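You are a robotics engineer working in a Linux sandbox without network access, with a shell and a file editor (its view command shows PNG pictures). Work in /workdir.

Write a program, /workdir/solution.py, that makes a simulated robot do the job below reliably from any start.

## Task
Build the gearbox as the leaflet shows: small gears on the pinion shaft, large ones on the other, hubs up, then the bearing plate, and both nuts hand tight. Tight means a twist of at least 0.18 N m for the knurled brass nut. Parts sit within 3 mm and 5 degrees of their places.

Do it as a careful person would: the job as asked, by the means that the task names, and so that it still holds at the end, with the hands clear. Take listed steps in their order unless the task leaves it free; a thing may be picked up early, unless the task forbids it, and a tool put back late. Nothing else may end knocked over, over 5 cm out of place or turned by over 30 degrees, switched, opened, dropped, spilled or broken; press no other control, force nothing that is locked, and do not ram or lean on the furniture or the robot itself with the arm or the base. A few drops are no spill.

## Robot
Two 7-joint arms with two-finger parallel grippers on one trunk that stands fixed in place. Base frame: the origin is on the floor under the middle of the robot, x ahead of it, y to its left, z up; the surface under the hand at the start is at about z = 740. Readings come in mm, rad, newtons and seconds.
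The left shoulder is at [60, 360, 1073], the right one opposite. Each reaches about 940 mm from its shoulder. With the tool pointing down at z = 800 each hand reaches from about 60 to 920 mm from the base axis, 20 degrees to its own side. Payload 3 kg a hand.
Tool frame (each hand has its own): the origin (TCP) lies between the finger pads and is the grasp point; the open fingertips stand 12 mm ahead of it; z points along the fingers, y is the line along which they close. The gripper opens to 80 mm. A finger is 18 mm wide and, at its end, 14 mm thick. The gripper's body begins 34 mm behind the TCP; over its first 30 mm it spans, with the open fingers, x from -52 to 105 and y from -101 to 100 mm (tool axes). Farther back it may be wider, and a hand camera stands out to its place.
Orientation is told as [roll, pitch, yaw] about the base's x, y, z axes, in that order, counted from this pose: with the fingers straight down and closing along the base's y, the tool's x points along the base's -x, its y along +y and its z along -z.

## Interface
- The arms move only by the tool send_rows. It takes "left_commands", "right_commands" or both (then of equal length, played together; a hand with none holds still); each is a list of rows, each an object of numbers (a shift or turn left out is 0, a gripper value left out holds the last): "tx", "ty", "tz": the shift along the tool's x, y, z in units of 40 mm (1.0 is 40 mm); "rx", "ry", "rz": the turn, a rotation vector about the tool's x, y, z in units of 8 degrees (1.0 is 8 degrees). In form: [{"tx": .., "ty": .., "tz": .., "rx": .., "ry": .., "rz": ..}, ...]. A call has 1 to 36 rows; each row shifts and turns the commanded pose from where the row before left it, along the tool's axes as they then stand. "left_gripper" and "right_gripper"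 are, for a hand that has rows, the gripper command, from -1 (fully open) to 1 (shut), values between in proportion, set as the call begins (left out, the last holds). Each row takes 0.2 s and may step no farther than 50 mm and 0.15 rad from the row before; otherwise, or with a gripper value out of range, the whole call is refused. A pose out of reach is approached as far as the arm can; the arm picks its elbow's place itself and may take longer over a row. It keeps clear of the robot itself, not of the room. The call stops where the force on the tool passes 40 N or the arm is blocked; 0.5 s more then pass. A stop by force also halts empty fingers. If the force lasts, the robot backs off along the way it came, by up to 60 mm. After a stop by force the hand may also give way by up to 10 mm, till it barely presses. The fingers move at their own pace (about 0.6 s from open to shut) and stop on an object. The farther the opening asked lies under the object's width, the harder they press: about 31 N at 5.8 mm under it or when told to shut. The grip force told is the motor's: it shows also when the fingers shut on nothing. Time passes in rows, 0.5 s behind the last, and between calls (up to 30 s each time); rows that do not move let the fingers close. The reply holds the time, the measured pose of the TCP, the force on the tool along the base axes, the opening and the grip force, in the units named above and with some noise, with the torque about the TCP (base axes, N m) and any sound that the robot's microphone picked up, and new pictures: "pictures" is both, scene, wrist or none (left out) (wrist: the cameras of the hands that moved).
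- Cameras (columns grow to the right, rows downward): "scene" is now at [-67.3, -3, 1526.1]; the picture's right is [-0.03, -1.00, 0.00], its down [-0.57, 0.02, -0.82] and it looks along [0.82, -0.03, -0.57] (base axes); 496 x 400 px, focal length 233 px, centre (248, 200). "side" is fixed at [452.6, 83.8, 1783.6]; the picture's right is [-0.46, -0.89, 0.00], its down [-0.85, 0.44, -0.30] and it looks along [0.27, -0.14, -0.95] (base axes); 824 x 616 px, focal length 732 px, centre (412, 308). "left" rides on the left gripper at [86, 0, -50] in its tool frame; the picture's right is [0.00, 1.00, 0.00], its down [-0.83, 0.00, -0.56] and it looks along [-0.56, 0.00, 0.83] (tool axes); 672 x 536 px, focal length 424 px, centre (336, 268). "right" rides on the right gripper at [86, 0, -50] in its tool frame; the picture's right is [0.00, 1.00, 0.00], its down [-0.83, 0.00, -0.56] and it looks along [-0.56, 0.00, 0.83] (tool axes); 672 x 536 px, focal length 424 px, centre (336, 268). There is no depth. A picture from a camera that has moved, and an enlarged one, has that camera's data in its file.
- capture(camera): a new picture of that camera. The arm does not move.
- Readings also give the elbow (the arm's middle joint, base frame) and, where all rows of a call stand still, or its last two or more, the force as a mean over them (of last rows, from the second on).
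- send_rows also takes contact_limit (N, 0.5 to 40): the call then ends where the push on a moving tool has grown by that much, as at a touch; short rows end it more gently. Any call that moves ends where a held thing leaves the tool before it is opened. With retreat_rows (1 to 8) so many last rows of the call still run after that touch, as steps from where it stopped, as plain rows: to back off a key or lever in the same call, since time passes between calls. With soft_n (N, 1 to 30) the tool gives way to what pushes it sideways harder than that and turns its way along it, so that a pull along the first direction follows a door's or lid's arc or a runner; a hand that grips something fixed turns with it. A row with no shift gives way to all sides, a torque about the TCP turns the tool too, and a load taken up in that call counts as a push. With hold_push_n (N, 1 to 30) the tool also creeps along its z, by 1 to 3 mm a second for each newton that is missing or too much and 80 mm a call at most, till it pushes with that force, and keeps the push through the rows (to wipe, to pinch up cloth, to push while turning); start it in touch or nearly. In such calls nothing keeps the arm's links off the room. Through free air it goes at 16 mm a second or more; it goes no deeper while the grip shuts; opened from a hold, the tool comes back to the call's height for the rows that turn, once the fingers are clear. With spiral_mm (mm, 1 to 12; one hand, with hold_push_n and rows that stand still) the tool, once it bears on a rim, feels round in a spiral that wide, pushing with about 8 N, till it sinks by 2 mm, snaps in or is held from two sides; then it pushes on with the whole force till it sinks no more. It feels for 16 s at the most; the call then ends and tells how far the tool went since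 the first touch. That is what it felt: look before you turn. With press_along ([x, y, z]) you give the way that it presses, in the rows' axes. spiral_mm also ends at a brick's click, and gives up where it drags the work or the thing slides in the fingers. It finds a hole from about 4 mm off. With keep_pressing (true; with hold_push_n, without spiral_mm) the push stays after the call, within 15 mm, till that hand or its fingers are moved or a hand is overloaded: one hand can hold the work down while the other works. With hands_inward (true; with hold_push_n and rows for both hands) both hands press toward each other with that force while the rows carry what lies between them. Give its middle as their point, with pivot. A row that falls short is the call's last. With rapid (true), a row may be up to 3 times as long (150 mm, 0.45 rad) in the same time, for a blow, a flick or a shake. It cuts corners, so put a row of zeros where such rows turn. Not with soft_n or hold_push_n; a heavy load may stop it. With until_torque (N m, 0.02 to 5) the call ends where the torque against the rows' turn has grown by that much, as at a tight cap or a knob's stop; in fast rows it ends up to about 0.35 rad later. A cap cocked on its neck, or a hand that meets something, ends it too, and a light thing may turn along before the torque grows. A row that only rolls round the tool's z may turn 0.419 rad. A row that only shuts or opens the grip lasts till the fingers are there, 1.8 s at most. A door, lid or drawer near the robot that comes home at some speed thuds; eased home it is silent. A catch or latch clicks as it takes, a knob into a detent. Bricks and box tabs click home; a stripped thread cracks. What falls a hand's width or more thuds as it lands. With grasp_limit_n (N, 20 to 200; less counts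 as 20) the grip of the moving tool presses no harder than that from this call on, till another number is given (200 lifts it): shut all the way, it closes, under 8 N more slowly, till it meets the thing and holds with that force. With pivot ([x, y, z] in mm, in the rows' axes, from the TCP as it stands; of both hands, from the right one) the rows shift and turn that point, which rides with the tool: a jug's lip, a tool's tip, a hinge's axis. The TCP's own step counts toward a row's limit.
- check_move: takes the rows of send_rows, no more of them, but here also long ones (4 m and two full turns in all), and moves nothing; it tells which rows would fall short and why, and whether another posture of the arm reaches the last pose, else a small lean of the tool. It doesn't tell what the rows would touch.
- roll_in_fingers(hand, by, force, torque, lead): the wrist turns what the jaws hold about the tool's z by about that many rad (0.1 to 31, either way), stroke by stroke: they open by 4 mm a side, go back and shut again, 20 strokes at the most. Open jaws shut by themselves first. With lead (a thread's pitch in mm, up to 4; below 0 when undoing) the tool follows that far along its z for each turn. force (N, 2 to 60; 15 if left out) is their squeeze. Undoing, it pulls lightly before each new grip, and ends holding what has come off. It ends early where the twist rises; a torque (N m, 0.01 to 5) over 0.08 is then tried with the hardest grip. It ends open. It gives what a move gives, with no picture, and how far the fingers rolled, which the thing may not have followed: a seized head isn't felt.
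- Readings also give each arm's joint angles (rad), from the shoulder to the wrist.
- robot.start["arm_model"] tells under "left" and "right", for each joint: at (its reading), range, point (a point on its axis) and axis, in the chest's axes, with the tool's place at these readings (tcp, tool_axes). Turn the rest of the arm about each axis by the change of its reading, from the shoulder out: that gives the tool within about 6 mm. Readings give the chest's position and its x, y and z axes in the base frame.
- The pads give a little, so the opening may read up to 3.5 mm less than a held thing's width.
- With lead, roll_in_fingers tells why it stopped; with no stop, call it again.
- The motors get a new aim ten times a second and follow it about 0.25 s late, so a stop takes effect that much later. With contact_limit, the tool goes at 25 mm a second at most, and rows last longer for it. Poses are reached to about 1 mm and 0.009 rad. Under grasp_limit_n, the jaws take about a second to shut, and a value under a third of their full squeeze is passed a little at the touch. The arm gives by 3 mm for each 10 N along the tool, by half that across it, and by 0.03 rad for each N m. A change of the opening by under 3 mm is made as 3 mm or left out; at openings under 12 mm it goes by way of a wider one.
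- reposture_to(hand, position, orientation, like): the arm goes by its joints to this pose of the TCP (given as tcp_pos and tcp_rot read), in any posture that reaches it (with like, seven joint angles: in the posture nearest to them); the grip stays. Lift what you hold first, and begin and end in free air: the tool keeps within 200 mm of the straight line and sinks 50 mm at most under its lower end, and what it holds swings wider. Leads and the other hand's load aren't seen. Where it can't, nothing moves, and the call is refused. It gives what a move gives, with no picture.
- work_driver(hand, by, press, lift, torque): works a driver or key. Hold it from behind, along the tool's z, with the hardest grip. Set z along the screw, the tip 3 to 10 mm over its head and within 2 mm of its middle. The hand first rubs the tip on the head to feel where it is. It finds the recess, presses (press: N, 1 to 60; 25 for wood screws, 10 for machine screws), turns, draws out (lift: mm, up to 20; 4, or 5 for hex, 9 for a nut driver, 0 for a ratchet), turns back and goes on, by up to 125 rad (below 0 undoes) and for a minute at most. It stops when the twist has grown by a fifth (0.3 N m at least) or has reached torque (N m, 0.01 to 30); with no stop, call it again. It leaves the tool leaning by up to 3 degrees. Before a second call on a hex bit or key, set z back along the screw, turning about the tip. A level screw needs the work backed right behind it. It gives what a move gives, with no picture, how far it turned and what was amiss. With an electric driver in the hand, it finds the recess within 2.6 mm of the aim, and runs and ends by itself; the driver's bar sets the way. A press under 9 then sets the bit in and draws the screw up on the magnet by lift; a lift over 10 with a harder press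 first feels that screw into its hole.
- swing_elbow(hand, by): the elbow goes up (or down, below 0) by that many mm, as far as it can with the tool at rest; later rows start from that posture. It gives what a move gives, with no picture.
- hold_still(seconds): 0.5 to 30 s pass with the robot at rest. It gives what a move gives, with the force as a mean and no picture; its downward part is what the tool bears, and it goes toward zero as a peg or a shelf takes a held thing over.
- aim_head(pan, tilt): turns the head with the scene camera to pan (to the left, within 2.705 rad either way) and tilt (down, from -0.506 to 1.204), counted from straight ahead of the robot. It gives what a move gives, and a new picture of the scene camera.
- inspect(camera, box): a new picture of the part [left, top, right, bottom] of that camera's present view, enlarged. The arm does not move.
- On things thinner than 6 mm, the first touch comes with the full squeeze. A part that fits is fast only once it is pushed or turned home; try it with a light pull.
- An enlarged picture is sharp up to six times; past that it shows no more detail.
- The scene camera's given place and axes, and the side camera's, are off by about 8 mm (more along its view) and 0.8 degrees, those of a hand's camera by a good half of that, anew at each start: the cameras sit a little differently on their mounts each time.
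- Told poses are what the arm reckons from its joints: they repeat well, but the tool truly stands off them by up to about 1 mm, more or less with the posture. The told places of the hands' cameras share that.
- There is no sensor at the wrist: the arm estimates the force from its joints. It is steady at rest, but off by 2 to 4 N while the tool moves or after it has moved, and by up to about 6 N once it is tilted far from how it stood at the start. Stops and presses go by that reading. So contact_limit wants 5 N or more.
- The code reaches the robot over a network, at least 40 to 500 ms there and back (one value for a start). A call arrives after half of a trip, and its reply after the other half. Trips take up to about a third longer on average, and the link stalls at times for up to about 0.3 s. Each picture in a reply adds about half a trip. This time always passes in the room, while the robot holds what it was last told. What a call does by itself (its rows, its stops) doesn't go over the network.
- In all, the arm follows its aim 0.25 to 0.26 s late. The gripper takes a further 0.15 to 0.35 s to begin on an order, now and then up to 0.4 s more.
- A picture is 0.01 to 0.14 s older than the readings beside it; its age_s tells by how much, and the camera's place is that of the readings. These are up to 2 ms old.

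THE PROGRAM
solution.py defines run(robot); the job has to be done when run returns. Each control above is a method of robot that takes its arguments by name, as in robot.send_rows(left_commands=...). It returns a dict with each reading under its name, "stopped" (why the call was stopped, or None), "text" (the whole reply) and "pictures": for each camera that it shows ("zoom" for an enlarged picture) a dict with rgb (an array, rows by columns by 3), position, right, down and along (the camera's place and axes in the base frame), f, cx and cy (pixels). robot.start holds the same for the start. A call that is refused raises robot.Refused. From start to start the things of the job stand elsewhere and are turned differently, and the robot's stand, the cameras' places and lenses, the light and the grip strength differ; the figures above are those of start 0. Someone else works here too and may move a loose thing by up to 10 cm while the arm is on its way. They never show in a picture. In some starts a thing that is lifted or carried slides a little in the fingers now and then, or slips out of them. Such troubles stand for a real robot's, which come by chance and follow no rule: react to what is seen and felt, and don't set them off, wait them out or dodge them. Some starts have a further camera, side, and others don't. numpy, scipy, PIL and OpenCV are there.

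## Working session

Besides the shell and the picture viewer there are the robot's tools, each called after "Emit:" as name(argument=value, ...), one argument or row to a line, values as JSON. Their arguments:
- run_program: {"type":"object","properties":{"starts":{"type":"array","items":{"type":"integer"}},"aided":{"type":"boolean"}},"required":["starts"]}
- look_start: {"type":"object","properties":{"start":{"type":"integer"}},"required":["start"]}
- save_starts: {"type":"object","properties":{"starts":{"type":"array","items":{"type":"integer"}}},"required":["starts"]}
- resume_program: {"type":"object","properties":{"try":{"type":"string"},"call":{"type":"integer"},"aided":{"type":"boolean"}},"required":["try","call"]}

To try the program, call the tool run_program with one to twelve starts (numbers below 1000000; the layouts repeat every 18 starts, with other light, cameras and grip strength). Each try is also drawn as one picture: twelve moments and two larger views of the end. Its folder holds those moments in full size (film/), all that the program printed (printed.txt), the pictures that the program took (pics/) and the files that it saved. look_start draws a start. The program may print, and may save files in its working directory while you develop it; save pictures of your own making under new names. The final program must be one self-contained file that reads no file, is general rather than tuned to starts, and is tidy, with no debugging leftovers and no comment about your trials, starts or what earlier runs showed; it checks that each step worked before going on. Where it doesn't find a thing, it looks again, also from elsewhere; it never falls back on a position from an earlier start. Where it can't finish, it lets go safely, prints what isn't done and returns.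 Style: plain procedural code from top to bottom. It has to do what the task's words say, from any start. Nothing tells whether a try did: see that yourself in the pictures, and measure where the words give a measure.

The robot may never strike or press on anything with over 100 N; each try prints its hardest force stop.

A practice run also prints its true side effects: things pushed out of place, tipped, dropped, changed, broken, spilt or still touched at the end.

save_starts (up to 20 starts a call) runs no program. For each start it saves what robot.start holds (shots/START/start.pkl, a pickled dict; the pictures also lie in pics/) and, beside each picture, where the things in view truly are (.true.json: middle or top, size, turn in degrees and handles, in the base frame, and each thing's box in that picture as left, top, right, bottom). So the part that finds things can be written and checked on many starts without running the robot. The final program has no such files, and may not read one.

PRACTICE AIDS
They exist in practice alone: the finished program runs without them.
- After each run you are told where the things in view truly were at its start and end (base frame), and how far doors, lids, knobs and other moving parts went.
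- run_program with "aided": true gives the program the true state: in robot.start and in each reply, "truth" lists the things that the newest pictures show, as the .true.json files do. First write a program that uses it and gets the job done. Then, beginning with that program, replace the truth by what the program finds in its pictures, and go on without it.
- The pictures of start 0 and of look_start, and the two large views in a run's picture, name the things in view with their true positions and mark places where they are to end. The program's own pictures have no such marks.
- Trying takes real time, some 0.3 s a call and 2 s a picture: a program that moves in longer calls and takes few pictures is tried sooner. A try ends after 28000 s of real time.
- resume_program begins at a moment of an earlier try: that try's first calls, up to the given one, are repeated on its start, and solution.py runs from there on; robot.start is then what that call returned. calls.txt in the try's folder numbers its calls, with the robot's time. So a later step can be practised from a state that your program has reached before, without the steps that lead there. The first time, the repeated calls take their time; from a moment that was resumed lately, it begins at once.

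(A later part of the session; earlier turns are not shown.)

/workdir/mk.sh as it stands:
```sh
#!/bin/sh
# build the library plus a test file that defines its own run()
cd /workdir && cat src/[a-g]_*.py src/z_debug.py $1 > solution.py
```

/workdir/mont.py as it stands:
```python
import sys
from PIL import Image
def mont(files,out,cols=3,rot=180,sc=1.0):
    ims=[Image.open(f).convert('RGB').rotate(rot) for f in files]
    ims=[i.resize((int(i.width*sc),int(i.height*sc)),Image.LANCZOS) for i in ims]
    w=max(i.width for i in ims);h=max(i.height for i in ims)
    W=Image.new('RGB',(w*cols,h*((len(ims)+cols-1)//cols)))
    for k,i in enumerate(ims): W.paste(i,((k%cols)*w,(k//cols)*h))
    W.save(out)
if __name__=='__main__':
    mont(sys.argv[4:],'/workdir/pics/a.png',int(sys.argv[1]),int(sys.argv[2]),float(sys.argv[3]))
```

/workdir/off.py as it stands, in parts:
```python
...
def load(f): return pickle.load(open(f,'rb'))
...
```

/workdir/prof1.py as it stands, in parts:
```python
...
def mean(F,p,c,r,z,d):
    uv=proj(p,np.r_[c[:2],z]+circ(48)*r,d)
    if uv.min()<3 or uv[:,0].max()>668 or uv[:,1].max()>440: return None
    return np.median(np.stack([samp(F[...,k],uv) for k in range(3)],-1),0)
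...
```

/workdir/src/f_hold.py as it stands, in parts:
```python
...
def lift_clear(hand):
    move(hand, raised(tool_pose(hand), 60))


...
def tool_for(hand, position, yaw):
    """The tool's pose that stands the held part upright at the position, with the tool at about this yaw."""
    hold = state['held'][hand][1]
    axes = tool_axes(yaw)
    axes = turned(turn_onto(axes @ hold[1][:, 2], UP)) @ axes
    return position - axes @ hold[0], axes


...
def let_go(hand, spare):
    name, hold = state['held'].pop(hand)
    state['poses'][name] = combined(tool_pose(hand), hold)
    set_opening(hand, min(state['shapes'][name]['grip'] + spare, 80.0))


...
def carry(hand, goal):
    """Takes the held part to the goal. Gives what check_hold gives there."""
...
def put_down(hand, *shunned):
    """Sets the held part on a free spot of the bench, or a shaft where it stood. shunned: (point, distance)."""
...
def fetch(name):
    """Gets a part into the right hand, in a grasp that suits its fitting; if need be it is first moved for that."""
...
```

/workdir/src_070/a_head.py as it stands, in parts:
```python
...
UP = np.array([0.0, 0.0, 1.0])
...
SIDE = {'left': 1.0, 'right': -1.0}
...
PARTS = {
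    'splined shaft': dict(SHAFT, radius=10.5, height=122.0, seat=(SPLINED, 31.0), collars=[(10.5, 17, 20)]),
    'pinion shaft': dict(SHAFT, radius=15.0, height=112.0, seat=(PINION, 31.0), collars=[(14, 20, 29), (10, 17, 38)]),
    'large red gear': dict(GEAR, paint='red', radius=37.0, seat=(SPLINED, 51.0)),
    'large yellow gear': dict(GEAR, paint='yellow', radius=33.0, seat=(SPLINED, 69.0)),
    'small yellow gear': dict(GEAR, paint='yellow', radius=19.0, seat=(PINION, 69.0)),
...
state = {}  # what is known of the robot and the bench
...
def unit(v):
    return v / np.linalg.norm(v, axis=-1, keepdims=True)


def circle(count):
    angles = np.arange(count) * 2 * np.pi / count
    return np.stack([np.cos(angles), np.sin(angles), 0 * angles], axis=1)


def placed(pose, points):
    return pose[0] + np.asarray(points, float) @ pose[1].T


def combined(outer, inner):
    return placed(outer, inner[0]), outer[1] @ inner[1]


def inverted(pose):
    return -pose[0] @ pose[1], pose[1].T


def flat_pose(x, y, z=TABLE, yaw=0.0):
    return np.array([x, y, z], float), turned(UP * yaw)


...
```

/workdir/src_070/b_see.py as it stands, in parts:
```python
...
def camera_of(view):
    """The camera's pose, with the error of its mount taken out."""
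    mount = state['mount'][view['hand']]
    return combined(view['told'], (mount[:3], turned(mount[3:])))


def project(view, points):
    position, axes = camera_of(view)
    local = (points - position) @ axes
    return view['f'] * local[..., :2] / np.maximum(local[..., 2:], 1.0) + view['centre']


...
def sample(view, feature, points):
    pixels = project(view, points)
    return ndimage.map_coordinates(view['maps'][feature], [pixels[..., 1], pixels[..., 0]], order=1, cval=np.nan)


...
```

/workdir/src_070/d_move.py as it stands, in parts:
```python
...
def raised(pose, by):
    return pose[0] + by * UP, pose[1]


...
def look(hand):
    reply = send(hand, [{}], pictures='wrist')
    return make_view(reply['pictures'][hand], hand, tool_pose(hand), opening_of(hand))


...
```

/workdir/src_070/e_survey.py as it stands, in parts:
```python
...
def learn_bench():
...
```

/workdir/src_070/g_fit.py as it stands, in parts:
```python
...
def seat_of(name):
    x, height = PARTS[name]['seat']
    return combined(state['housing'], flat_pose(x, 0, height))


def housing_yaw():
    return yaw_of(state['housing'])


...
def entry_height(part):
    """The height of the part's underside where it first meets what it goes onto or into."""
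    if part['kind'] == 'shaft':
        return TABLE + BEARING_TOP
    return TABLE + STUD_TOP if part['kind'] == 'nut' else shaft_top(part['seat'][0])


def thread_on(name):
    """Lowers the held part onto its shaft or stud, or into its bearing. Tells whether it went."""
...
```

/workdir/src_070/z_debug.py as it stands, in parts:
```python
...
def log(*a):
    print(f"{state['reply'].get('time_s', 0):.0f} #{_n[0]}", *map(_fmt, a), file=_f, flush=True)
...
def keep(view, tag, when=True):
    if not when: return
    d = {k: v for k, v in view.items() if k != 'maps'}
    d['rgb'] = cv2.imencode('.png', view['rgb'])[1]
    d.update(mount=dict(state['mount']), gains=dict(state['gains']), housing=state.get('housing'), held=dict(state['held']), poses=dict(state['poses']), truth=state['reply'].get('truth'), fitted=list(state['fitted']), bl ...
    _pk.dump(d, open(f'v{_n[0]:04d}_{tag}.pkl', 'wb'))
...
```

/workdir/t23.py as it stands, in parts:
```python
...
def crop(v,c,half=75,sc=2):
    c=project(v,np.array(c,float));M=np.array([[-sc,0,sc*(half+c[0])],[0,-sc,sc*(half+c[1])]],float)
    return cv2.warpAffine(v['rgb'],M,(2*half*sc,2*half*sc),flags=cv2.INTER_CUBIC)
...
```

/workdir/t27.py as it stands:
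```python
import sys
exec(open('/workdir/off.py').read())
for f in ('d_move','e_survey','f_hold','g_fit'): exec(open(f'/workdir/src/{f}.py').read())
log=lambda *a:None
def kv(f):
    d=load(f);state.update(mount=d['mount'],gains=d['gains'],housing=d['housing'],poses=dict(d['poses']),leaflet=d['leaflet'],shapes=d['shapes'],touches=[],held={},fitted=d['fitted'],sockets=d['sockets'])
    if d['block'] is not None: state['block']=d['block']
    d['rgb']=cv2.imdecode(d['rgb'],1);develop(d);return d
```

```bash
cd /workdir && grep -v " search " runs/071_start142/log.txt | tail -n 14 | cut -c1-260; echo; grep -v " search " runs/071_start145/log.txt | tail -n +7 | cut -c1-260 | head -50
```

```text
99 #55   top 0.300
99 #55 come down right pinion shaft [884.8 -172.8 843.0] (0.209 [0.062 -0.293 0.000]) room 21.2 (33.0 0)
111 #62   hold pinion shaft [27.9 -0.000 90.7] (TRUE (([11.32 -0.335 37.3] 0)))
114 #64   hold pinion shaft [27.9 -0.000 90.7] (TRUE (([11.57 -0.176 37.6] 0)))
117 #66 inserted pinion shaft False 771.1 seat 771.0 entry 788.0 (-1.000 -0.500 4.90) (TRUE (([11.96 -0.273 37.1] 0)))
125 #71   top 0.200
125 #71 come down right large red gear [595.3 -260.5 763.0] (0.769 [0.000 -0.000 0.000]) room 30.0 (42.5 0)
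128 #73   sight large red gear gear [595.0 -260.3 740.0] 1.000
133 #75   sight large red gear gear [594.8 -260.6 740.0] 1.000
139 #79   hold large red gear [-0.773 -0.017 23.8] was [-0.404 -0.000 24.0] 1.000 23.8 (TRUE (([-1.72 0.201 14.90] 0)))
143 #81   hold large red gear [-0.613 -0.107 28.2] was [-0.773 -0.017 23.8] 1.000 23.8 (TRUE (([-1.16 -0.266 19.90] 1)))
148 #83 inserted large red gear False 834.2 seat 791.0 entry 893.0 (0.200 0.900 -2.20) (TRUE (([-1.13 0.432 19.41] 0)))
155 #87   seated large red gear 0.823 0.394 (((760.0 -94.0 800.0) -27.0 0))
155 #88 FAILED the test is over ((pinion shaft (760.0 -46.0 827.0) 0) (splined shaft (760.0 -94.0 832.0) 0) (large red mark (760.0 -94.0 800.0) 0) (large yellow m (719.0 183.0 749.0) 0) (small yellow m (639.0 -381.0 749.0) 0) (large green ma (727.0 -205.0 749.

93 #50 inserted splined shaft False 771.2 seat 771.0 entry 788.0 (-0.600 -0.200 2.50) (TRUE (([13.45 0.065 41.5] 0)))
101 #55   top 0.300
101 #55 come down right pinion shaft [886.1 -235.6 843.0] (0.035 [0.010 -0.300 0.000]) room 30.0 (33.0 0)
113 #62   hold pinion shaft [26.9 -0.307 91.0] (TRUE (([9.42 -0.187 37.8] 0)))
118 #64   hold pinion shaft [26.9 -0.307 91.0] (TRUE (([10.39 -0.568 37.9] 0)))
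121 #66 inserted pinion shaft False 771.1 seat 771.0 entry 788.0 (-2.00 -0.300 3.20) (TRUE (([10.09 0.123 37.7] 0)))
129 #71   top 0.200
129 #71 come down right large red gear [608.6 -213.2 763.0] (0.847 [0.000 -0.000 0.000]) room 30.0 (42.5 0)
133 #73   sight large red gear gear [609.2 -213.1 740.0] 1.000
137 #75   sight large red gear gear [609.0 -213.2 740.0] 1.000
143 #79   hold large red gear [0.475 -0.173 22.6] was [0.776 -0.026 22.9] 1.000 23.8 (TRUE (([-0.508 -0.063 14.20] 0)))
147 #81   hold large red gear [0.336 -0.088 27.7] was [0.475 -0.173 22.6] 1.000 23.8 (TRUE (([0.139 0.061 19.20] 0)))
152 #83 inserted large red gear False 834.1 seat 791.0 entry 893.0 (-1.20 -0.300 -3.50) (TRUE (([0.539 0.297 18.80] 0)))
159 #87   seated large red gear 0.803 0.060 (((760.0 -94.0 800.0) -19.00 0))
159 #88 FAILED the test is over ((pinion shaft (760.0 -46.0 827.0) 0) (splined shaft (760.0 -94.0 832.0) 0) (large red mark (760.0 -94.0 800.0) 0) (large yellow m (698.0 169.0 749.0) 0) (small yellow m (629.0 -318.0 749.0) 0) (large green ma (780.0 -245.0 749.
```

```bash
cd /workdir && cat > t34.py <<'E'
import glob,re,collections,numpy as np
S=collections.defaultdict(list);N=collections.Counter();L=[];H=collections.defaultdict(list)
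for f in sorted(glob.glob('runs/0[2-7]*/log.txt')):
    t=open(f).read()
    if 'DROP' in t: continue
    prev=None
    for l in t.split('\n'):
        m=re.match(r'(\d+) #(\d+)\s+hold (.*?) \[(\S+) (\S+) (\S+)\] was \[(\S+) (\S+) (\S+)\] (\S+)',l)
        if m:
            n=m[3];d=float(m[6])-float(m[9]);N[n]+=1
            if prev is None or 'sight' in prev: H[n].append(float(m[6]))
            if d>2: S[n].append((f.split('/')[1].replace('_start',':'),round(float(m[9]),1),round(d,1)))
        if 'LOST' in l: L.append((f.split('/')[1],l[:70],prev[:90]))
        prev=l
for n in N: print(n,N[n],len(S[n]),np.percentile(H[n],[5,50,95]).round(1) if H[n] else '',S[n][-7:])
for l in L: print(*l)
E
python t34.py
```

```text
large red gear 54 2 [22.3 23.4 24.5] [('071:142', 23.8, 4.4), ('071:145', 22.6, 5.1)]
large yellow gear 70 0 [22.4 23.  24. ] []
small yellow gear 48 0 [22.3 23.  23.7] []
large green gear 47 0 [22.5 22.8 23.7] []
small green gear 44 0 [22.1 22.7 23.4] []
large blue gear 43 0 [22.4 22.9 23.6] []
small blue gear 60 1 [22.2 22.7 23.8] [('020:24', 23.8, 2.8)]
bearing plate 38 1 [14.2 14.9 17.1] [('062:128', 15.3, 2.8)]
first nut 53 1 [14.  14.8 15.4] [('063:128', 18.6, 4.9)]
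second nut 44 1 [14.2 15.  16.7] [('020:24', 14.2, 4.4)]
020_start24 317 #185 LOST large blue gear [728.5 -347.3 883.4] ((large blue mar (7 316 #183    STOP send_rows stopped in row 4 (right hand): the held thing left the tool; th
022_start3 666 #353 LOST large green gear [713.0 -126.0 930.1] ((large green ma ( 666 #351    SOUND heard: thud
022_start3 721 #379 LOST large green gear [569.9 -220.1 789.6] ((large green ma ( 718 #376 put down large green gear [570.0 -220.0 740.0] 0.787
031_start112 127 #67 LOST pinion shaft [868.2 -232.1 967.8] ((pinion shaft (789.0 - 126 #65    STOP send_rows stopped in row 4 (right hand): the held thing left the tool; the
052_start112 164 #82 LOST large red gear [603.4 -246.3 788.5] ((large red mark (603 163 #80    STOP send_rows stopped in row 3 (right hand): the held thing left the tool; the
052_start112 497 #250 LOST bearing plate [605.6 -0.500 922.0] ((bearing plate (594. 496 #248    SOUND heard: thud
062_start128 434 #239 LOST bearing plate [591.7 -5.80 862.8] ((bearing plate (582.0 434 #237    STOP send_rows stopped in row 3 (right hand): the held thing left the tool; th
063_start128 610 #58 LOST first nut [626.7 104.1 784.2] ((knurled brass  (632.0 93. 610 #56    STOP send_rows stopped in row 3 (right hand): the held thing left the tool; the
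```

```bash
cd /workdir && P=runs/070_start145/pics; for f in $(ls $P/*_right.json | tail -n 13); do python -c "
import json;d=json.load(open('$f'));print('$f'[-14:-11],d.get('position'),[round(v,2) for v in d['along']])"; done; sed -n '54,104p' runs/070_start145/calls.txt | awk '{printf "%s:%s ", $1,$2}'; echo; F=$(ls $P/*_right.png | tail -n 7 | head -6); python mont.py 3 180 0.62 $F
```

```text
059 [791.4, -301.0, 911.3] [0.78, -0.03, -0.63]
061 [661.8, -95.2, 931.1] [0.78, 0.0, -0.63]
073 [788.0, -238.5, 936.4] [0.78, 0.03, -0.62]
080 [788.0, -238.2, 901.2] [0.78, 0.03, -0.62]
082 [661.6, -47.2, 921.0] [0.78, 0.01, -0.62]
094 [788.0, -233.1, 902.2] [0.78, -0.0, -0.62]
099 [788.6, -235.2, 902.4] [0.78, 0.0, -0.62]
103 [788.4, -235.0, 902.2] [0.78, 0.0, -0.62]
108 [788.2, -233.4, 902.1] [0.78, -0.0, -0.62]
112 [788.2, -235.4, 902.2] [0.78, 0.0, -0.62]
117 [788.4, -234.5, 902.1] [0.78, 0.0, -0.62]
121 [788.3, -234.5, 901.8] [0.78, -0.0, -0.62]
126 [787.6, -234.9, 902.2] [0.78, 0.0, -0.62]
54:101.0 55:101.9 56:104.0 57:104.9 58:107.3 59:110.2 60:111.5 61:113.0 62:113.9 63:118.2 64:119.0 65:120.1 66:121.4 67:138.9 68:140.3 69:157.6 70:158.9 71:160.0 72:164.1 73:165.0 74:166.4 75:167.4 76:168.7 77:169.6 78:171.0 79:172.1 80:173.4 81:174.3 82:175.7 83:176.8 84:178.1 85:179.0 86:180.4 87:181.3 88:182.6 89:183.5 90:184.9 91:186.0 92:187.3 93:188.2 94:189.6 95:190.6 96:191.9 97:192.8 98:194.2 99:195.2 100:196.5 101:197.4 102:198.8 103:199.9 
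```

View /workdir/pics/a.png

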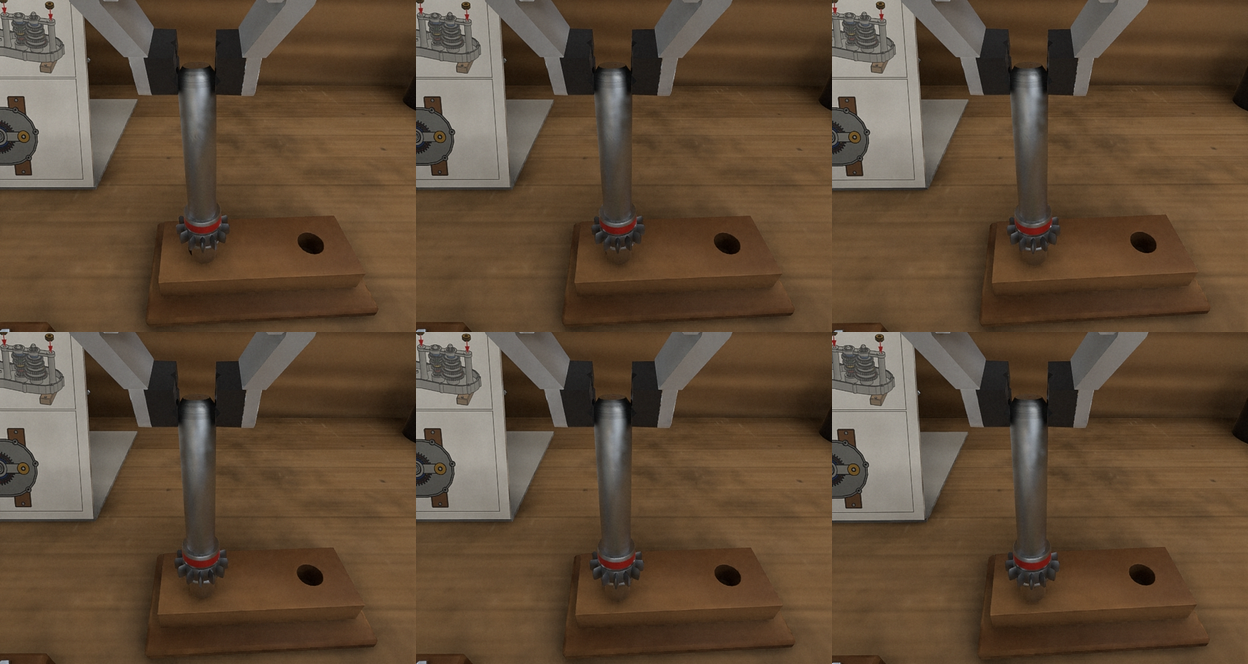

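```bash
cd /workdir && P=runs/070_start145/pics; Q=runs/071_start145/pics; ls $Q/*right.png | sed 's/.*\///' | tr '\n' ' '; python - <<'E'
from PIL import Image
import glob
P='runs/070_start145/pics/';Q='runs/071_start145/pics/'
fs=[P+'080_right.png',P+'082_right.png',P+'094_right.png',P+'126_right.png']
ims=[Image.open(f).rotate(180).crop((236,60,436,500)).resize((300,660),Image.LANCZOS) for f in fs]
W=Image.new('RGB',(1200,660))
for k,i in enumerate(ims): W.paste(i,(300*k,0))
W.save('pics/a.png')
E
```

```text
000_right.png 003_right.png 006_right.png 008_right.png 011_right.png 013_right.png 016_right.png 018_right.png 021_right.png 047_right.png 050_right.png 052_right.png 059_right.png 061_right.png 073_right.png 079_right.png 082_right.png 093_right.png 096_right.png 101_right.png 103_right.png 110_right.png 
```

View /workdir/pics/a.png

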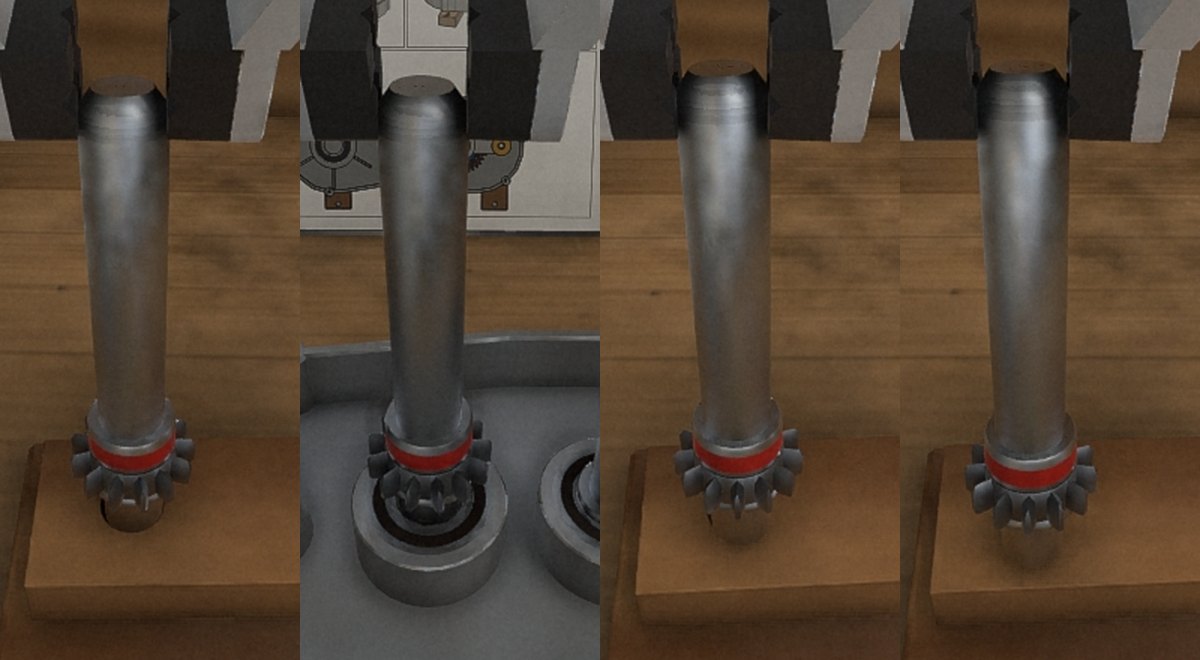

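```bash
cd /workdir && python - <<'E'
from PIL import Image
import glob
P='runs/070_start145/pics/';Q='runs/071_start145/pics/'
fs=[P+'080_right.png',Q+'079_right.png',P+'082_right.png',Q+'082_right.png']
ims=[Image.open(f).rotate(180).crop((236,20,436,460)).resize((300,660),Image.LANCZOS) for f in fs]
W=Image.new('RGB',(1200,660))
for k,i in enumerate(ims): W.paste(i,(300*k,0))
W.save('pics/a.png')
E
grep -h "hold .* shaft" runs/0[4-7]*/log.txt | grep TRUE | grep -o "hold.*" | awk '{print}' | sed 's/[][()]/ /g' | awk 'NF>=10 {n++; if ($2=="pinion") {dz=$10-$6*0.41; } print $2,$4,$5,$6,$8,$9,$10,$11}' | sort | awk '{k=$1; if($2>0){e=$5-$2*($7/$4); printf "%s x%.1f z%.1f dx%.1f dy%.1f t%s\n",$1,$2,$7,e,$6,$8}}' | sort | uniq | awk '{print}' | shuf -n 30 --random-source=/workdir/t34.py | sort | tr '\n' ';'
```

```text
pinion x0.1 z38.5 dx0.1 dy-0.7 t0;pinion x0.3 z38.5 dx0.3 dy-0.3 t0;pinion x0.4 z38.3 dx1.0 dy-0.1 t0;pinion x0.4 z38.5 dx1.2 dy0.4 t0;pinion x0.4 z39.0 dx0.5 dy-0.4 t0;pinion x0.5 z39.3 dx0.3 dy0.1 t0;pinion x13.5 z38.1 dx0.8 dy-0.6 t0;pinion x13.9 z37.9 dx0.6 dy-0.2 t0;pinion x14.0 z38.1 dx-0.5 dy-0.1 t0;pinion x14.4 z38.6 dx-0.6 dy0.5 t0;pinion x14.4 z38.9 dx-1.2 dy-0.4 t0;pinion x14.6 z38.2 dx0.7 dy0.0 t0;pinion x23.6 z-8.4 dx60.1 dy-0.1 t95;pinion x27.7 z37.3 dx-0.7 dy0.1 t0;pinion x27.7 z37.6 dx-0.0 dy-0.1 t0;splined x0.0 z51.0 dx0.4 dy0.6 t0;splined x0.0 z51.2 dx0.3 dy0.2 t0;splined x0.1 z44.1 dx-0.0 dy0.2 t0;splined x0.1 z44.4 dx0.5 dy-0.2 t0;splined x0.1 z44.7 dx-0.7 dy-0.1 t0;splined x0.2 z43.8 dx-0.6 dy0.2 t0;splined x0.6 z44.9 dx0.0 dy-0.5 t0;splined x1.0 z45.5 dx1.4 dy0.4 t0;splined x15.7 z44.0 dx1.5 dy-0.2 t0;splined x15.8 z43.8 dx-0.5 dy-0.0 t0;splined x16.0 z44.4 dx-0.3 dy-0.2 t0;splined x16.1 z43.5 dx1.0 dy0.0 t0;splined x16.5 z43.2 dx0.6 dy-0.2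 t0;splined x16.8 z43.4 dx1.5 dy-0.3 t0;splined x86.5 z22.8 dx-10.7 dy0.3 t0;
```

View /workdir/pics/a.png

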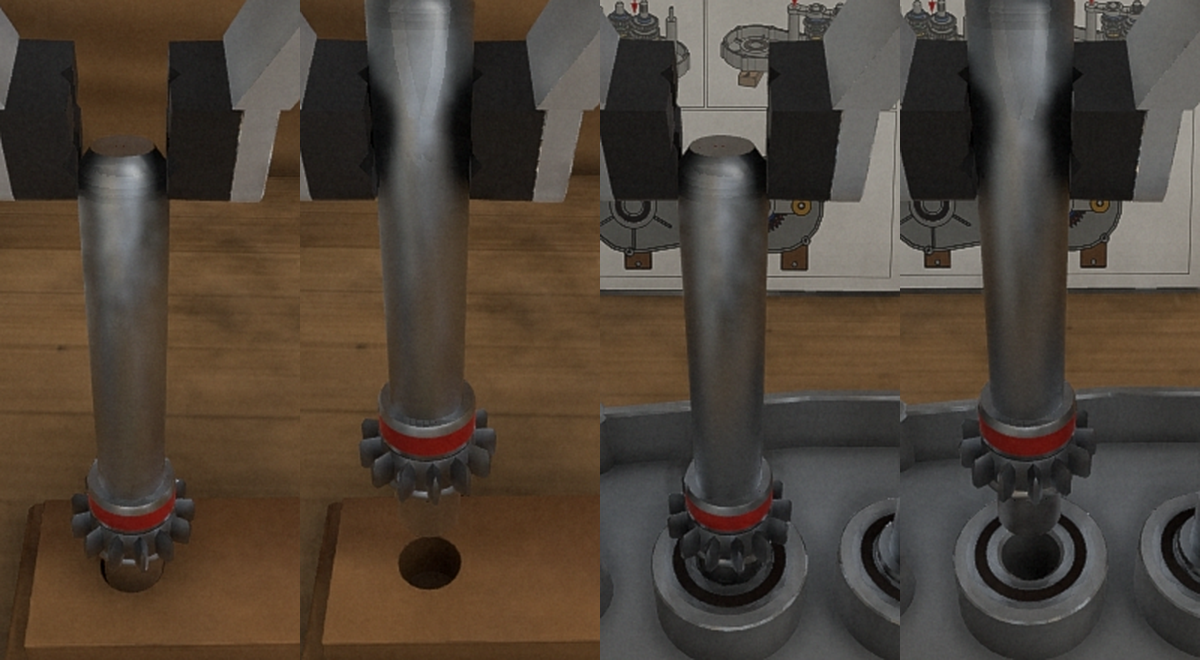

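```bash
cd /workdir && cat > x13.py <<'E'

# test: views of the shafts in the hand at several depths
_rng = np.random.default_rng()
_gp = grasp_pose
_up = [0.0]
def grasp_pose(part, pose, axes, opening, aside=0.0):
    p = _gp(part, pose, axes, opening, aside)
    return raised(p, _up[0]) if part['kind'] == 'shaft' else p
def check_hold(hand):
    view = look(hand); keep(view, 'shaft'); return 0.0
def run(robot):
    state.update(robot=robot, reply=robot.start, aim={}, held={}, poses={}, shapes=dict(PARTS), fitted=[],
                 leaflet=[], touches=[], stood={},
                 mount={hand: np.zeros(6) for hand in SIDE}, gains={hand: np.ones(3) for hand in SIDE})
    learn_bench()
    for name in ('splined shaft', 'pinion shaft'):
        for up in (_rng.uniform(14, 22), _rng.uniform(4, 13), 0.0):
            _up[0] = up
            fetch(name)
            seat = seat_of(name)
            if up:
                carry('right', tool_for('right', np.array([seat[0][0], seat[0][1], entry_height(PARTS[name]) + 15 - up / 2]), housing_yaw() - np.pi / 2))
                put_down('right')
            else:
                thread_on(name); let_go('right', 12); lift_clear('right'); state['poses'][name] = seat; state['fitted'].append(name)
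E
sh mk.sh x13.py
```

```text
(no output)
```

Emit:
run_program(
  starts=[1,20,39,58,77,96],
  aided=true,
)

```text
start 1: the program ran to its end; ended at 257 s after 125 calls; force stops 0; side effects: none; picture: runs/072_start1/film.png
truly, at the start (base frame, mm): pinion shaft middle [887.0, -235.0, 804.0], turned -87.0 degrees; splined shaft middle [890.0, -305.0, 809.0], turned -87.0 degrees; large red marked gear middle [609.0, -213.0, 749.0], turned -58.0 degrees; large yellow marked gear middle [698.0, 169.0, 749.0], turned -106.0 degrees; small yellow marked gear middle [629.0, -318.0, 749.0], turned 63.0 degrees; large green marked gear middle [780.0, -245.0, 749.0], turned -171.0 degrees; small green marked gear middle [581.0, 186.0, 749.0], turned 140.0 degrees; large blue marked gear middle [786.0, -346.0, 749.0], turned -142.0 degrees; small blue marked gear middle [714.0, 327.0, 749.0], turned 152.0 degrees; bearing plate middle [644.0, -37.0, 746.0], turned -98.0 degrees; knurled brass nut middle [580.0, -33.0, 747.0], turned 10.0 degrees; knurled brass nut middle [773.0, 150.0, 747.0], turned 13.0 degrees; shaft block middle [888.0, -270.0, 752.0], turned -87.0 degrees
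truly, at the end (base frame, mm): pinion shaft middle [760.0, -46.0, 827.0], turned -93.0 degrees; splined shaft middle [760.0, -94.0, 832.0], turned -76.0 degrees; large red marked gear middle [609.0, -213.0, 749.0], turned -58.0 degrees; large yellow marked gear middle [698.0, 169.0, 749.0], turned -106.0 degrees; small yellow marked gear middle [629.0, -318.0, 749.0], turned 63.0 degrees; large green marked gear middle [780.0, -245.0, 749.0], turned -171.0 degrees; small green marked gear middle [581.0, 186.0, 749.0], turned 140.0 degrees; large blue marked gear middle [786.0, -346.0, 749.0], turned -142.0 degrees; small blue marked gear middle [714.0, 327.0, 749.0], turned 152.0 degrees; bearing plate middle [644.0, -37.0, 746.0], turned -98.0 degrees; knurled brass nut middle [580.0, -33.0, 747.0], turned 10.0 degrees; knurled brass nut middle [773.0, 150.0, 747.0], turned 13.0 degrees; shaft block middle [888.0, -270.0, 752.0], turned -88.0 degrees; leaflet middle [1058.0, 74.0, 873.0], turned -90.0 degrees

start 20: the program ran to its end; ended at 238 s after 142 calls; force stops 0; side effects: none; picture: runs/072_start20/film.png
truly, at the start (base frame, mm): pinion shaft middle [844.0, -264.0, 804.0], turned -73.0 degrees; splined shaft middle [864.0, -330.0, 809.0], turned -73.0 degrees; large red marked gear middle [605.0, -259.0, 749.0], turned -48.0 degrees; large yellow marked gear middle [711.0, 165.0, 749.0], turned -76.0 degrees; small yellow marked gear middle [577.0, -361.0, 749.0], turned 85.0 degrees; large green marked gear middle [719.0, -245.0, 749.0], turned -136.0 degrees; small green marked gear middle [610.0, 206.0, 749.0], turned 101.0 degrees; large blue marked gear middle [725.0, -373.0, 749.0], turned 167.0 degrees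; small blue marked gear middle [750.0, 320.0, 749.0], turned 140.0 degrees; bearing plate middle [625.0, -40.0, 746.0], turned -94.0 degrees; knurled brass nut middle [663.0, 96.0, 747.0], turned 0.0 degrees; knurled brass nut middle [757.0, 246.0, 747.0], turned -9.0 degrees
truly, at the end (base frame, mm): pinion shaft middle [760.0, -46.0, 827.0], turned -77.0 degrees; splined shaft middle [760.0, -94.0, 832.0], turned -77.0 degrees; large red marked gear middle [605.0, -259.0, 749.0], turned -48.0 degrees; large yellow marked gear middle [711.0, 165.0, 749.0], turned -76.0 degrees; small yellow marked gear middle [577.0, -361.0, 749.0], turned 85.0 degrees; large green marked gear middle [719.0, -245.0, 749.0], turned -136.0 degrees; small green marked gear middle [610.0, 206.0, 749.0], turned 101.0 degrees; large blue marked gear middle [725.0, -373.0, 749.0], turned 167.0 degrees; small blue marked gear middle [750.0, 320.0, 749.0], turned 140.0 degrees; bearing plate middle [625.0, -40.0, 746.0], turned -94.0 degrees; knurled brass nut middle [663.0, 96.0, 747.0], turned 0.0 degrees; knurled brass nut middle [757.0, 246.0, 747.0], turned -9.0 degrees; leaflet middle [1012.0, 30.0, 873.0], turned -99.0 degrees; shaft block middle [854.0, -297.0, 752.0], turned -73.0 degrees

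start 39: the program ran to its end; ended at 253 s after 144 calls; force stops 0; side effects: none; picture: runs/072_start39/film.png
truly, at the start (base frame, mm): pinion shaft middle [848.0, -287.0, 804.0], turned -105.0 degrees; splined shaft middle [830.0, -354.0, 809.0], turned -105.0 degrees; large red marked gear middle [617.0, -287.0, 749.0], turned -60.0 degrees; large yellow marked gear middle [728.0, 180.0, 749.0], turned -128.0 degrees; small yellow marked gear middle [622.0, -428.0, 749.0], turned 104.0 degrees; large green marked gear middle [728.0, -263.0, 749.0], turned -121.0 degrees; small green marked gear middle [594.0, 200.0, 749.0], turned 121.0 degrees; large blue marked gear middle [698.0, -392.0, 749.0], turned 177.0 degrees; small blue marked gear middle [624.0, 312.0, 749.0], turned 120.0 degrees; bearing plate middle [589.0, -43.0, 746.0], turned -80.0 degrees; knurled brass nut middle [625.0, 102.0, 747.0], turned -19.0 degrees; knurled brass nut middle [706.0, 267.0, 747.0], turned 18.0 degrees
truly, at the end (base frame, mm): pinion shaft middle [760.0, -46.0, 827.0], turned -101.0 degrees; splined shaft middle [760.0, -94.0, 832.0], turned -103.0 degrees; large red marked gear middle [617.0, -287.0, 749.0], turned -60.0 degrees; large yellow marked gear middle [728.0, 180.0, 749.0], turned -128.0 degrees; small yellow marked gear middle [622.0, -428.0, 749.0], turned 104.0 degrees; large green marked gear middle [728.0, -263.0, 749.0], turned -121.0 degrees; small green marked gear middle [594.0, 200.0, 749.0], turned 121.0 degrees; large blue marked gear middle [698.0, -392.0, 749.0], turned 177.0 degrees; small blue marked gear middle [624.0, 312.0, 749.0], turned 120.0 degrees; bearing plate middle [589.0, -43.0, 746.0],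 turned -80.0 degrees; knurled brass nut middle [625.0, 102.0, 747.0], turned -19.0 degrees; knurled brass nut middle [706.0, 267.0, 747.0], turned 18.0 degrees; leaflet middle [1013.0, -4.0, 873.0], turned -86.0 degrees; shaft block middle [839.0, -320.0, 752.0], turned -105.0 degrees

start 58: the program ran to its end; ended at 214 s after 127 calls; force stops 0; side effects: none; picture: runs/072_start58/film.png
truly, at the start (base frame, mm): pinion shaft middle [869.0, -232.0, 804.0], turned -117.0 degrees; splined shaft middle [837.0, -294.0, 809.0], turned -117.0 degrees; large red marked gear middle [604.0, -246.0, 749.0], turned -57.0 degrees; large yellow marked gear middle [716.0, 205.0, 749.0], turned -122.0 degrees; small yellow marked gear middle [723.0, -315.0, 749.0], turned 101.0 degrees; large green marked gear middle [732.0, -218.0, 749.0], turned -138.0 degrees; small green marked gear middle [574.0, 162.0, 749.0], turned 131.0 degrees; large blue marked gear middle [788.0, -403.0, 749.0], turned 175.0 degrees; small blue marked gear middle [574.0, 254.0, 749.0], turned 152.0 degrees; bearing plate middle [630.0, -28.0, 746.0], turned -104.0 degrees; knurled brass nut middle [680.0, 125.0, 747.0], turned 6.0 degrees; knurled brass nut middle [792.0, 191.0, 747.0], turned -1.0 degrees; shaft block middle [853.0, -263.0, 752.0], turned -117.0 degrees
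truly, at the end (base frame, mm): pinion shaft middle [760.0, -46.0, 827.0], turned -126.0 degrees; splined shaft middle [760.0, -94.0, 832.0], turned -113.0 degrees; large red marked gear middle [604.0, -246.0, 749.0], turned -57.0 degrees; large yellow marked gear middle [716.0, 205.0, 749.0], turned -122.0 degrees; small yellow marked gear middle [723.0, -315.0, 749.0], turned 101.0 degrees; large green marked gear middle [732.0, -218.0, 749.0], turned -138.0 degrees; small green marked gear middle [574.0, 162.0, 749.0], turned 131.0 degrees; large blue marked gear middle [788.0, -403.0, 749.0], turned 175.0 degrees; small blue marked gear middle [574.0, 254.0, 749.0], turned 152.0 degrees; bearing plate middle [630.0, -28.0, 746.0], turned -104.0 degrees; knurled brass nut middle [680.0, 125.0, 747.0], turned 6.0 degrees; knurled brass nut middle [792.0, 191.0, 747.0], turned -1.0 degrees; shaft block middle [853.0, -263.0, 752.0], turned -117.0 degrees; leaflet middle [1065.0, -55.0, 873.0], turned -85.0 degrees

start 77: the program ran to its end; ended at 250 s after 127 calls; force stops 0; side effects: none; picture: runs/072_start77/film.png
truly, at the start (base frame, mm): pinion shaft middle [866.0, -289.0, 804.0], turned -95.0 degrees; splined shaft middle [860.0, -359.0, 809.0], turned -95.0 degrees; large red marked gear middle [617.0, -220.0, 749.0], turned -68.0 degrees; large yellow marked gear middle [709.0, 176.0, 749.0], turned -86.0 degrees; small yellow marked gear middle [658.0, -422.0, 749.0], turned 111.0 degrees; large green marked gear middle [728.0, -232.0, 749.0], turned -144.0 degrees; small green marked gear middle [621.0, 168.0, 749.0], turned 122.0 degrees; large blue marked gear middle [739.0, -384.0, 749.0], turned 164.0 degrees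; small blue marked gear middle [572.0, 252.0, 749.0], turned 155.0 degrees; bearing plate middle [588.0, -26.0, 746.0], turned -92.0 degrees; knurled brass nut middle [652.0, 51.0, 747.0], turned 15.0 degrees; knurled brass nut middle [731.0, 281.0, 747.0], turned 0.0 degrees
truly, at the end (base frame, mm): pinion shaft middle [760.0, -46.0, 827.0], turned -90.0 degrees; splined shaft middle [760.0, -94.0, 832.0], turned -93.0 degrees; large red marked gear middle [617.0, -220.0, 749.0], turned -68.0 degrees; large yellow marked gear middle [709.0, 176.0, 749.0], turned -86.0 degrees; small yellow marked gear middle [658.0, -422.0, 749.0], turned 111.0 degrees; large green marked gear middle [728.0, -232.0, 749.0], turned -144.0 degrees; small green marked gear middle [621.0, 168.0, 749.0], turned 122.0 degrees; large blue marked gear middle [739.0, -384.0, 749.0], turned 164.0 degrees; small blue marked gear middle [572.0, 252.0, 749.0], turned 155.0 degrees; bearing plate middle [588.0, -26.0, 746.0], turned -92.0 degrees; knurled brass nut middle [652.0, 51.0, 747.0], turned 15.0 degrees; knurled brass nut middle [731.0, 281.0, 747.0], turned 0.0 degrees; leaflet middle [1050.0, -132.0, 873.0], turned -82.0 degrees; shaft block middle [863.0, -324.0, 752.0], turned -95.0 degrees

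start 96: the program ran to its end; ended at 275 s after 144 calls; force stops 0; side effects: none; picture: runs/072_start96/film.png
truly, at the start (base frame, mm): pinion shaft middle [848.0, -262.0, 804.0], turned -88.0 degrees; splined shaft middle [851.0, -332.0, 809.0], turned -88.0 degrees; large red marked gear middle [610.0, -239.0, 749.0], turned -86.0 degrees; large yellow marked gear middle [740.0, 202.0, 749.0], turned -95.0 degrees; small yellow marked gear middle [710.0, -437.0, 749.0], turned 88.0 degrees; large green marked gear middle [715.0, -208.0, 749.0], turned -137.0 degrees; small green marked gear middle [653.0, 92.0, 749.0], turned 99.0 degrees; large blue marked gear middle [729.0, -348.0, 749.0], turned -137.0 degrees; small blue marked gear middle [592.0, 286.0, 749.0], turned 168.0 degrees; bearing plate middle [581.0, -60.0, 746.0], turned -74.0 degrees; knurled brass nut middle [672.0, 162.0, 747.0], turned 16.0 degrees; knurled brass nut middle [842.0, 118.0, 747.0], turned 8.0 degrees
truly, at the end (base frame, mm): pinion shaft middle [760.0, -46.0, 827.0], turned -89.0 degrees; splined shaft middle [760.0, -94.0, 832.0], turned -92.0 degrees; large red marked gear middle [610.0, -239.0, 749.0], turned -86.0 degrees; large yellow marked gear middle [740.0, 202.0, 749.0], turned -95.0 degrees; small yellow marked gear middle [710.0, -437.0, 749.0], turned 88.0 degrees; large green marked gear middle [715.0, -208.0, 749.0], turned -137.0 degrees; small green marked gear middle [653.0, 92.0, 749.0], turned 99.0 degrees; large blue marked gear middle [729.0, -348.0, 749.0], turned -137.0 degrees; small blue marked gear middle [592.0, 286.0, 749.0], turned 168.0 degrees; bearing plate middle [581.0, -60.0, 746.0], turned -74.0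 degrees; knurled brass nut middle [672.0, 162.0, 747.0], turned 16.0 degrees; knurled brass nut middle [842.0, 118.0, 747.0], turned 8.0 degrees; shaft block middle [849.0, -298.0, 752.0], turned -88.0 degrees; leaflet middle [1062.0, 41.0, 873.0], turned -85.0 degrees
```

```bash
cd /workdir && cat > t35.py <<'E'
exec(open('/workdir/t27.py').read())
from PIL import Image
def cases():
    for f in sorted(glob.glob('/workdir/runs/072_*/v*_shaft.pkl')):
        v=kv(f); name,hold=v['held']['right']
        t=[t for t in v['truth'] if name in t['name']]
        if not t: continue
        true=flat_pose(*(np.array(t[0]['centre'])-PARTS[name]['height']/2*UP))
        yield f,v,name,hold,true
if __name__=='__main__':
    ims=[]
    for k,(f,v,name,hold,true) in enumerate(cases()):
        if name.startswith('spl') and k%5==1 or name.startswith('pin') and k%17==0:
            c=project(v,placed(true,22*UP)).astype(int)
            im=Image.fromarray(v['rgb']).crop((c[0]-50,c[1]-60,c[0]+50,c[1]+50)).rotate(180).resize((240,264),Image.BICUBIC); ims.append(im)
    W=Image.new('RGB',(1200,528))
    for k,i in enumerate(ims[:10]): W.paste(i,(240*(k%5),264*(k//5)))
    W.save('pics/a.png'); print(len(ims))
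E
python t35.py
```

```text
10
```

View /workdir/pics/a.png

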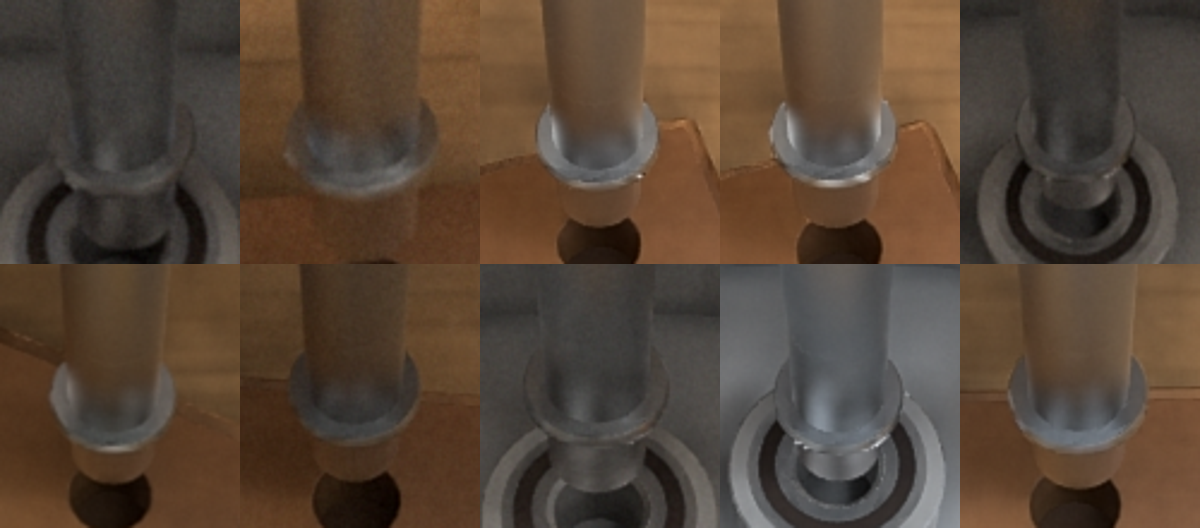

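```bash
cd /workdir && cat > t36.py <<'E'
exec(open('/workdir/t35.py').read().split("if __name__")[0])
ims=[]
for k,(f,v,name,hold,true) in enumerate(cases()):
    top=placed(inverted(v['tool']),placed(true,PARTS[name]['height']*UP))
    if k%7==1:
        im=Image.fromarray(v['rgb']).crop((276,376,396,536)).rotate(180).resize((200,267),Image.BICUBIC)
        from PIL import ImageDraw
        ImageDraw.Draw(im).text((3,250),'%s %.0f'%(name[:3],top[2]),fill=(255,255,0)); ims.append(im)
W=Image.new('RGB',(1200,534))
for k,i in enumerate(ims[:12]): W.paste(i,(200*(k%6),267*(k//6)))
W.save('pics/a.png'); print(len(ims))
E
python t36.py
```

```text
14
```

View /workdir/pics/a.png

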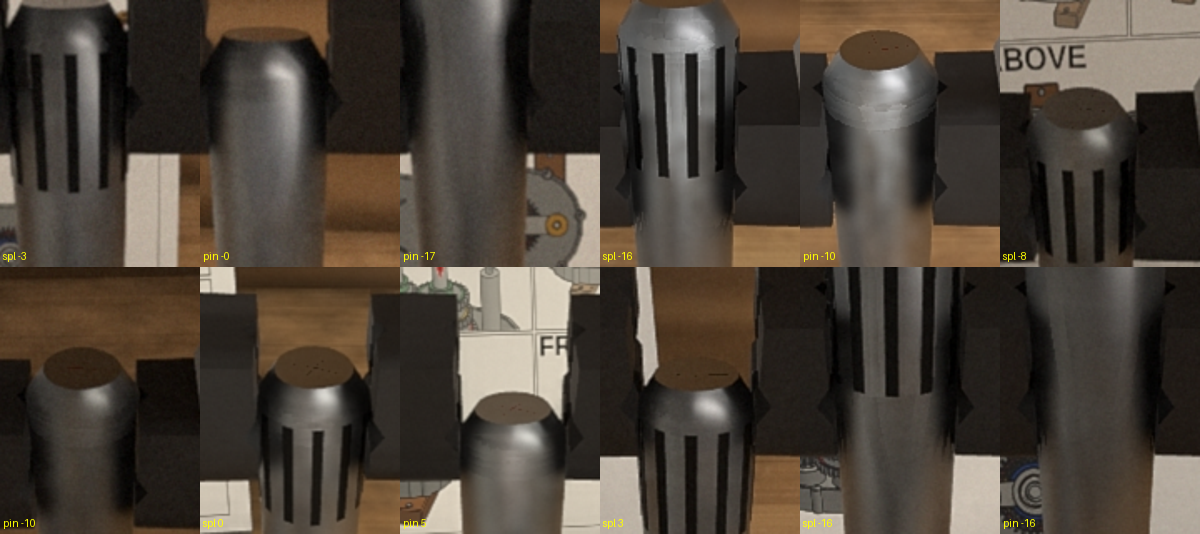

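```bash
cd /workdir && cat > t37.py <<'E'
exec(open('/workdir/t35.py').read().split("if __name__")[0])
PARTS['splined shaft']['band']=('light',7.5,104.0);PARTS['pinion shaft']['band']=('red',10.0,31.0)
def near_side(view, pose, least):
    return circle(72)[circle(72) @ unit(placed(inverted(pose), camera_of(view)[0]) * (1, 1, 0)) > least]
def shaft_slide(view, part, pose):
    feature, radius, height = part['band']
    slides = np.arange(-9, 36, 0.5)
    band = sample(view, feature, placed(pose, near_side(view, pose, 0.75) * radius + (height - slides)[:, None, None] * UP))
    marked = (band if feature == 'red' else abs(np.diff(band))).mean(axis=1)
    edge = np.nan_to_num(np.convolve(marked, np.repeat((-1, 1), 6) / 6, 'same'))
    edge[:6]=0;edge[-6:]=0
    return slides[edge.argmax()], edge.max(), np.where(abs(slides-slides[edge.argmax()])>4,edge,0).max()
R={}
for f,v,name,hold,true in cases():
    exp=combined(v['tool'],hold)
    s,e,e2=shaft_slide(v,PARTS[name],raised(exp,0))
    top=placed(inverted(v['tool']),placed(true,PARTS[name]['height']*UP))[2]
    # pretend the grasp was nominal
    up=top+16.5
    s2,e3,e4=shaft_slide(v,PARTS[name],raised(exp,up))
    R.setdefault(name,[]).append((s-(exp[0][2]-true[0][2]),s2-up-(exp[0][2]-true[0][2]),e3,e4,up))
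np.set_printoptions(precision=2,suppress=True)
for n,r in R.items():
    r=np.array(r);print(n,len(r));print(np.percentile(r,[0,5,50,95,100],axis=0))
E
python t37.py
```

```text
splined shaft 48
[[ 0.6   0.22  0.23  0.02 -1.4 ]
 [ 0.6   0.74  0.25  0.02 -1.16]
 [ 1.6   1.64  0.31  0.04  9.93]
 [ 2.4   2.5   0.35  0.11 18.6 ]
 [ 3.1   3.1   0.37  0.14 20.27]]
pinion shaft 48
[[-1.   -0.9   0.42  0.   -1.1 ]
 [-0.67 -0.6   0.45  0.   -0.54]
 [ 1.    1.02  0.55  0.01  8.06]
 [ 2.06  1.98  0.61  0.02 20.36]
 [ 2.4   2.61  0.62  0.02 21.56]]
```

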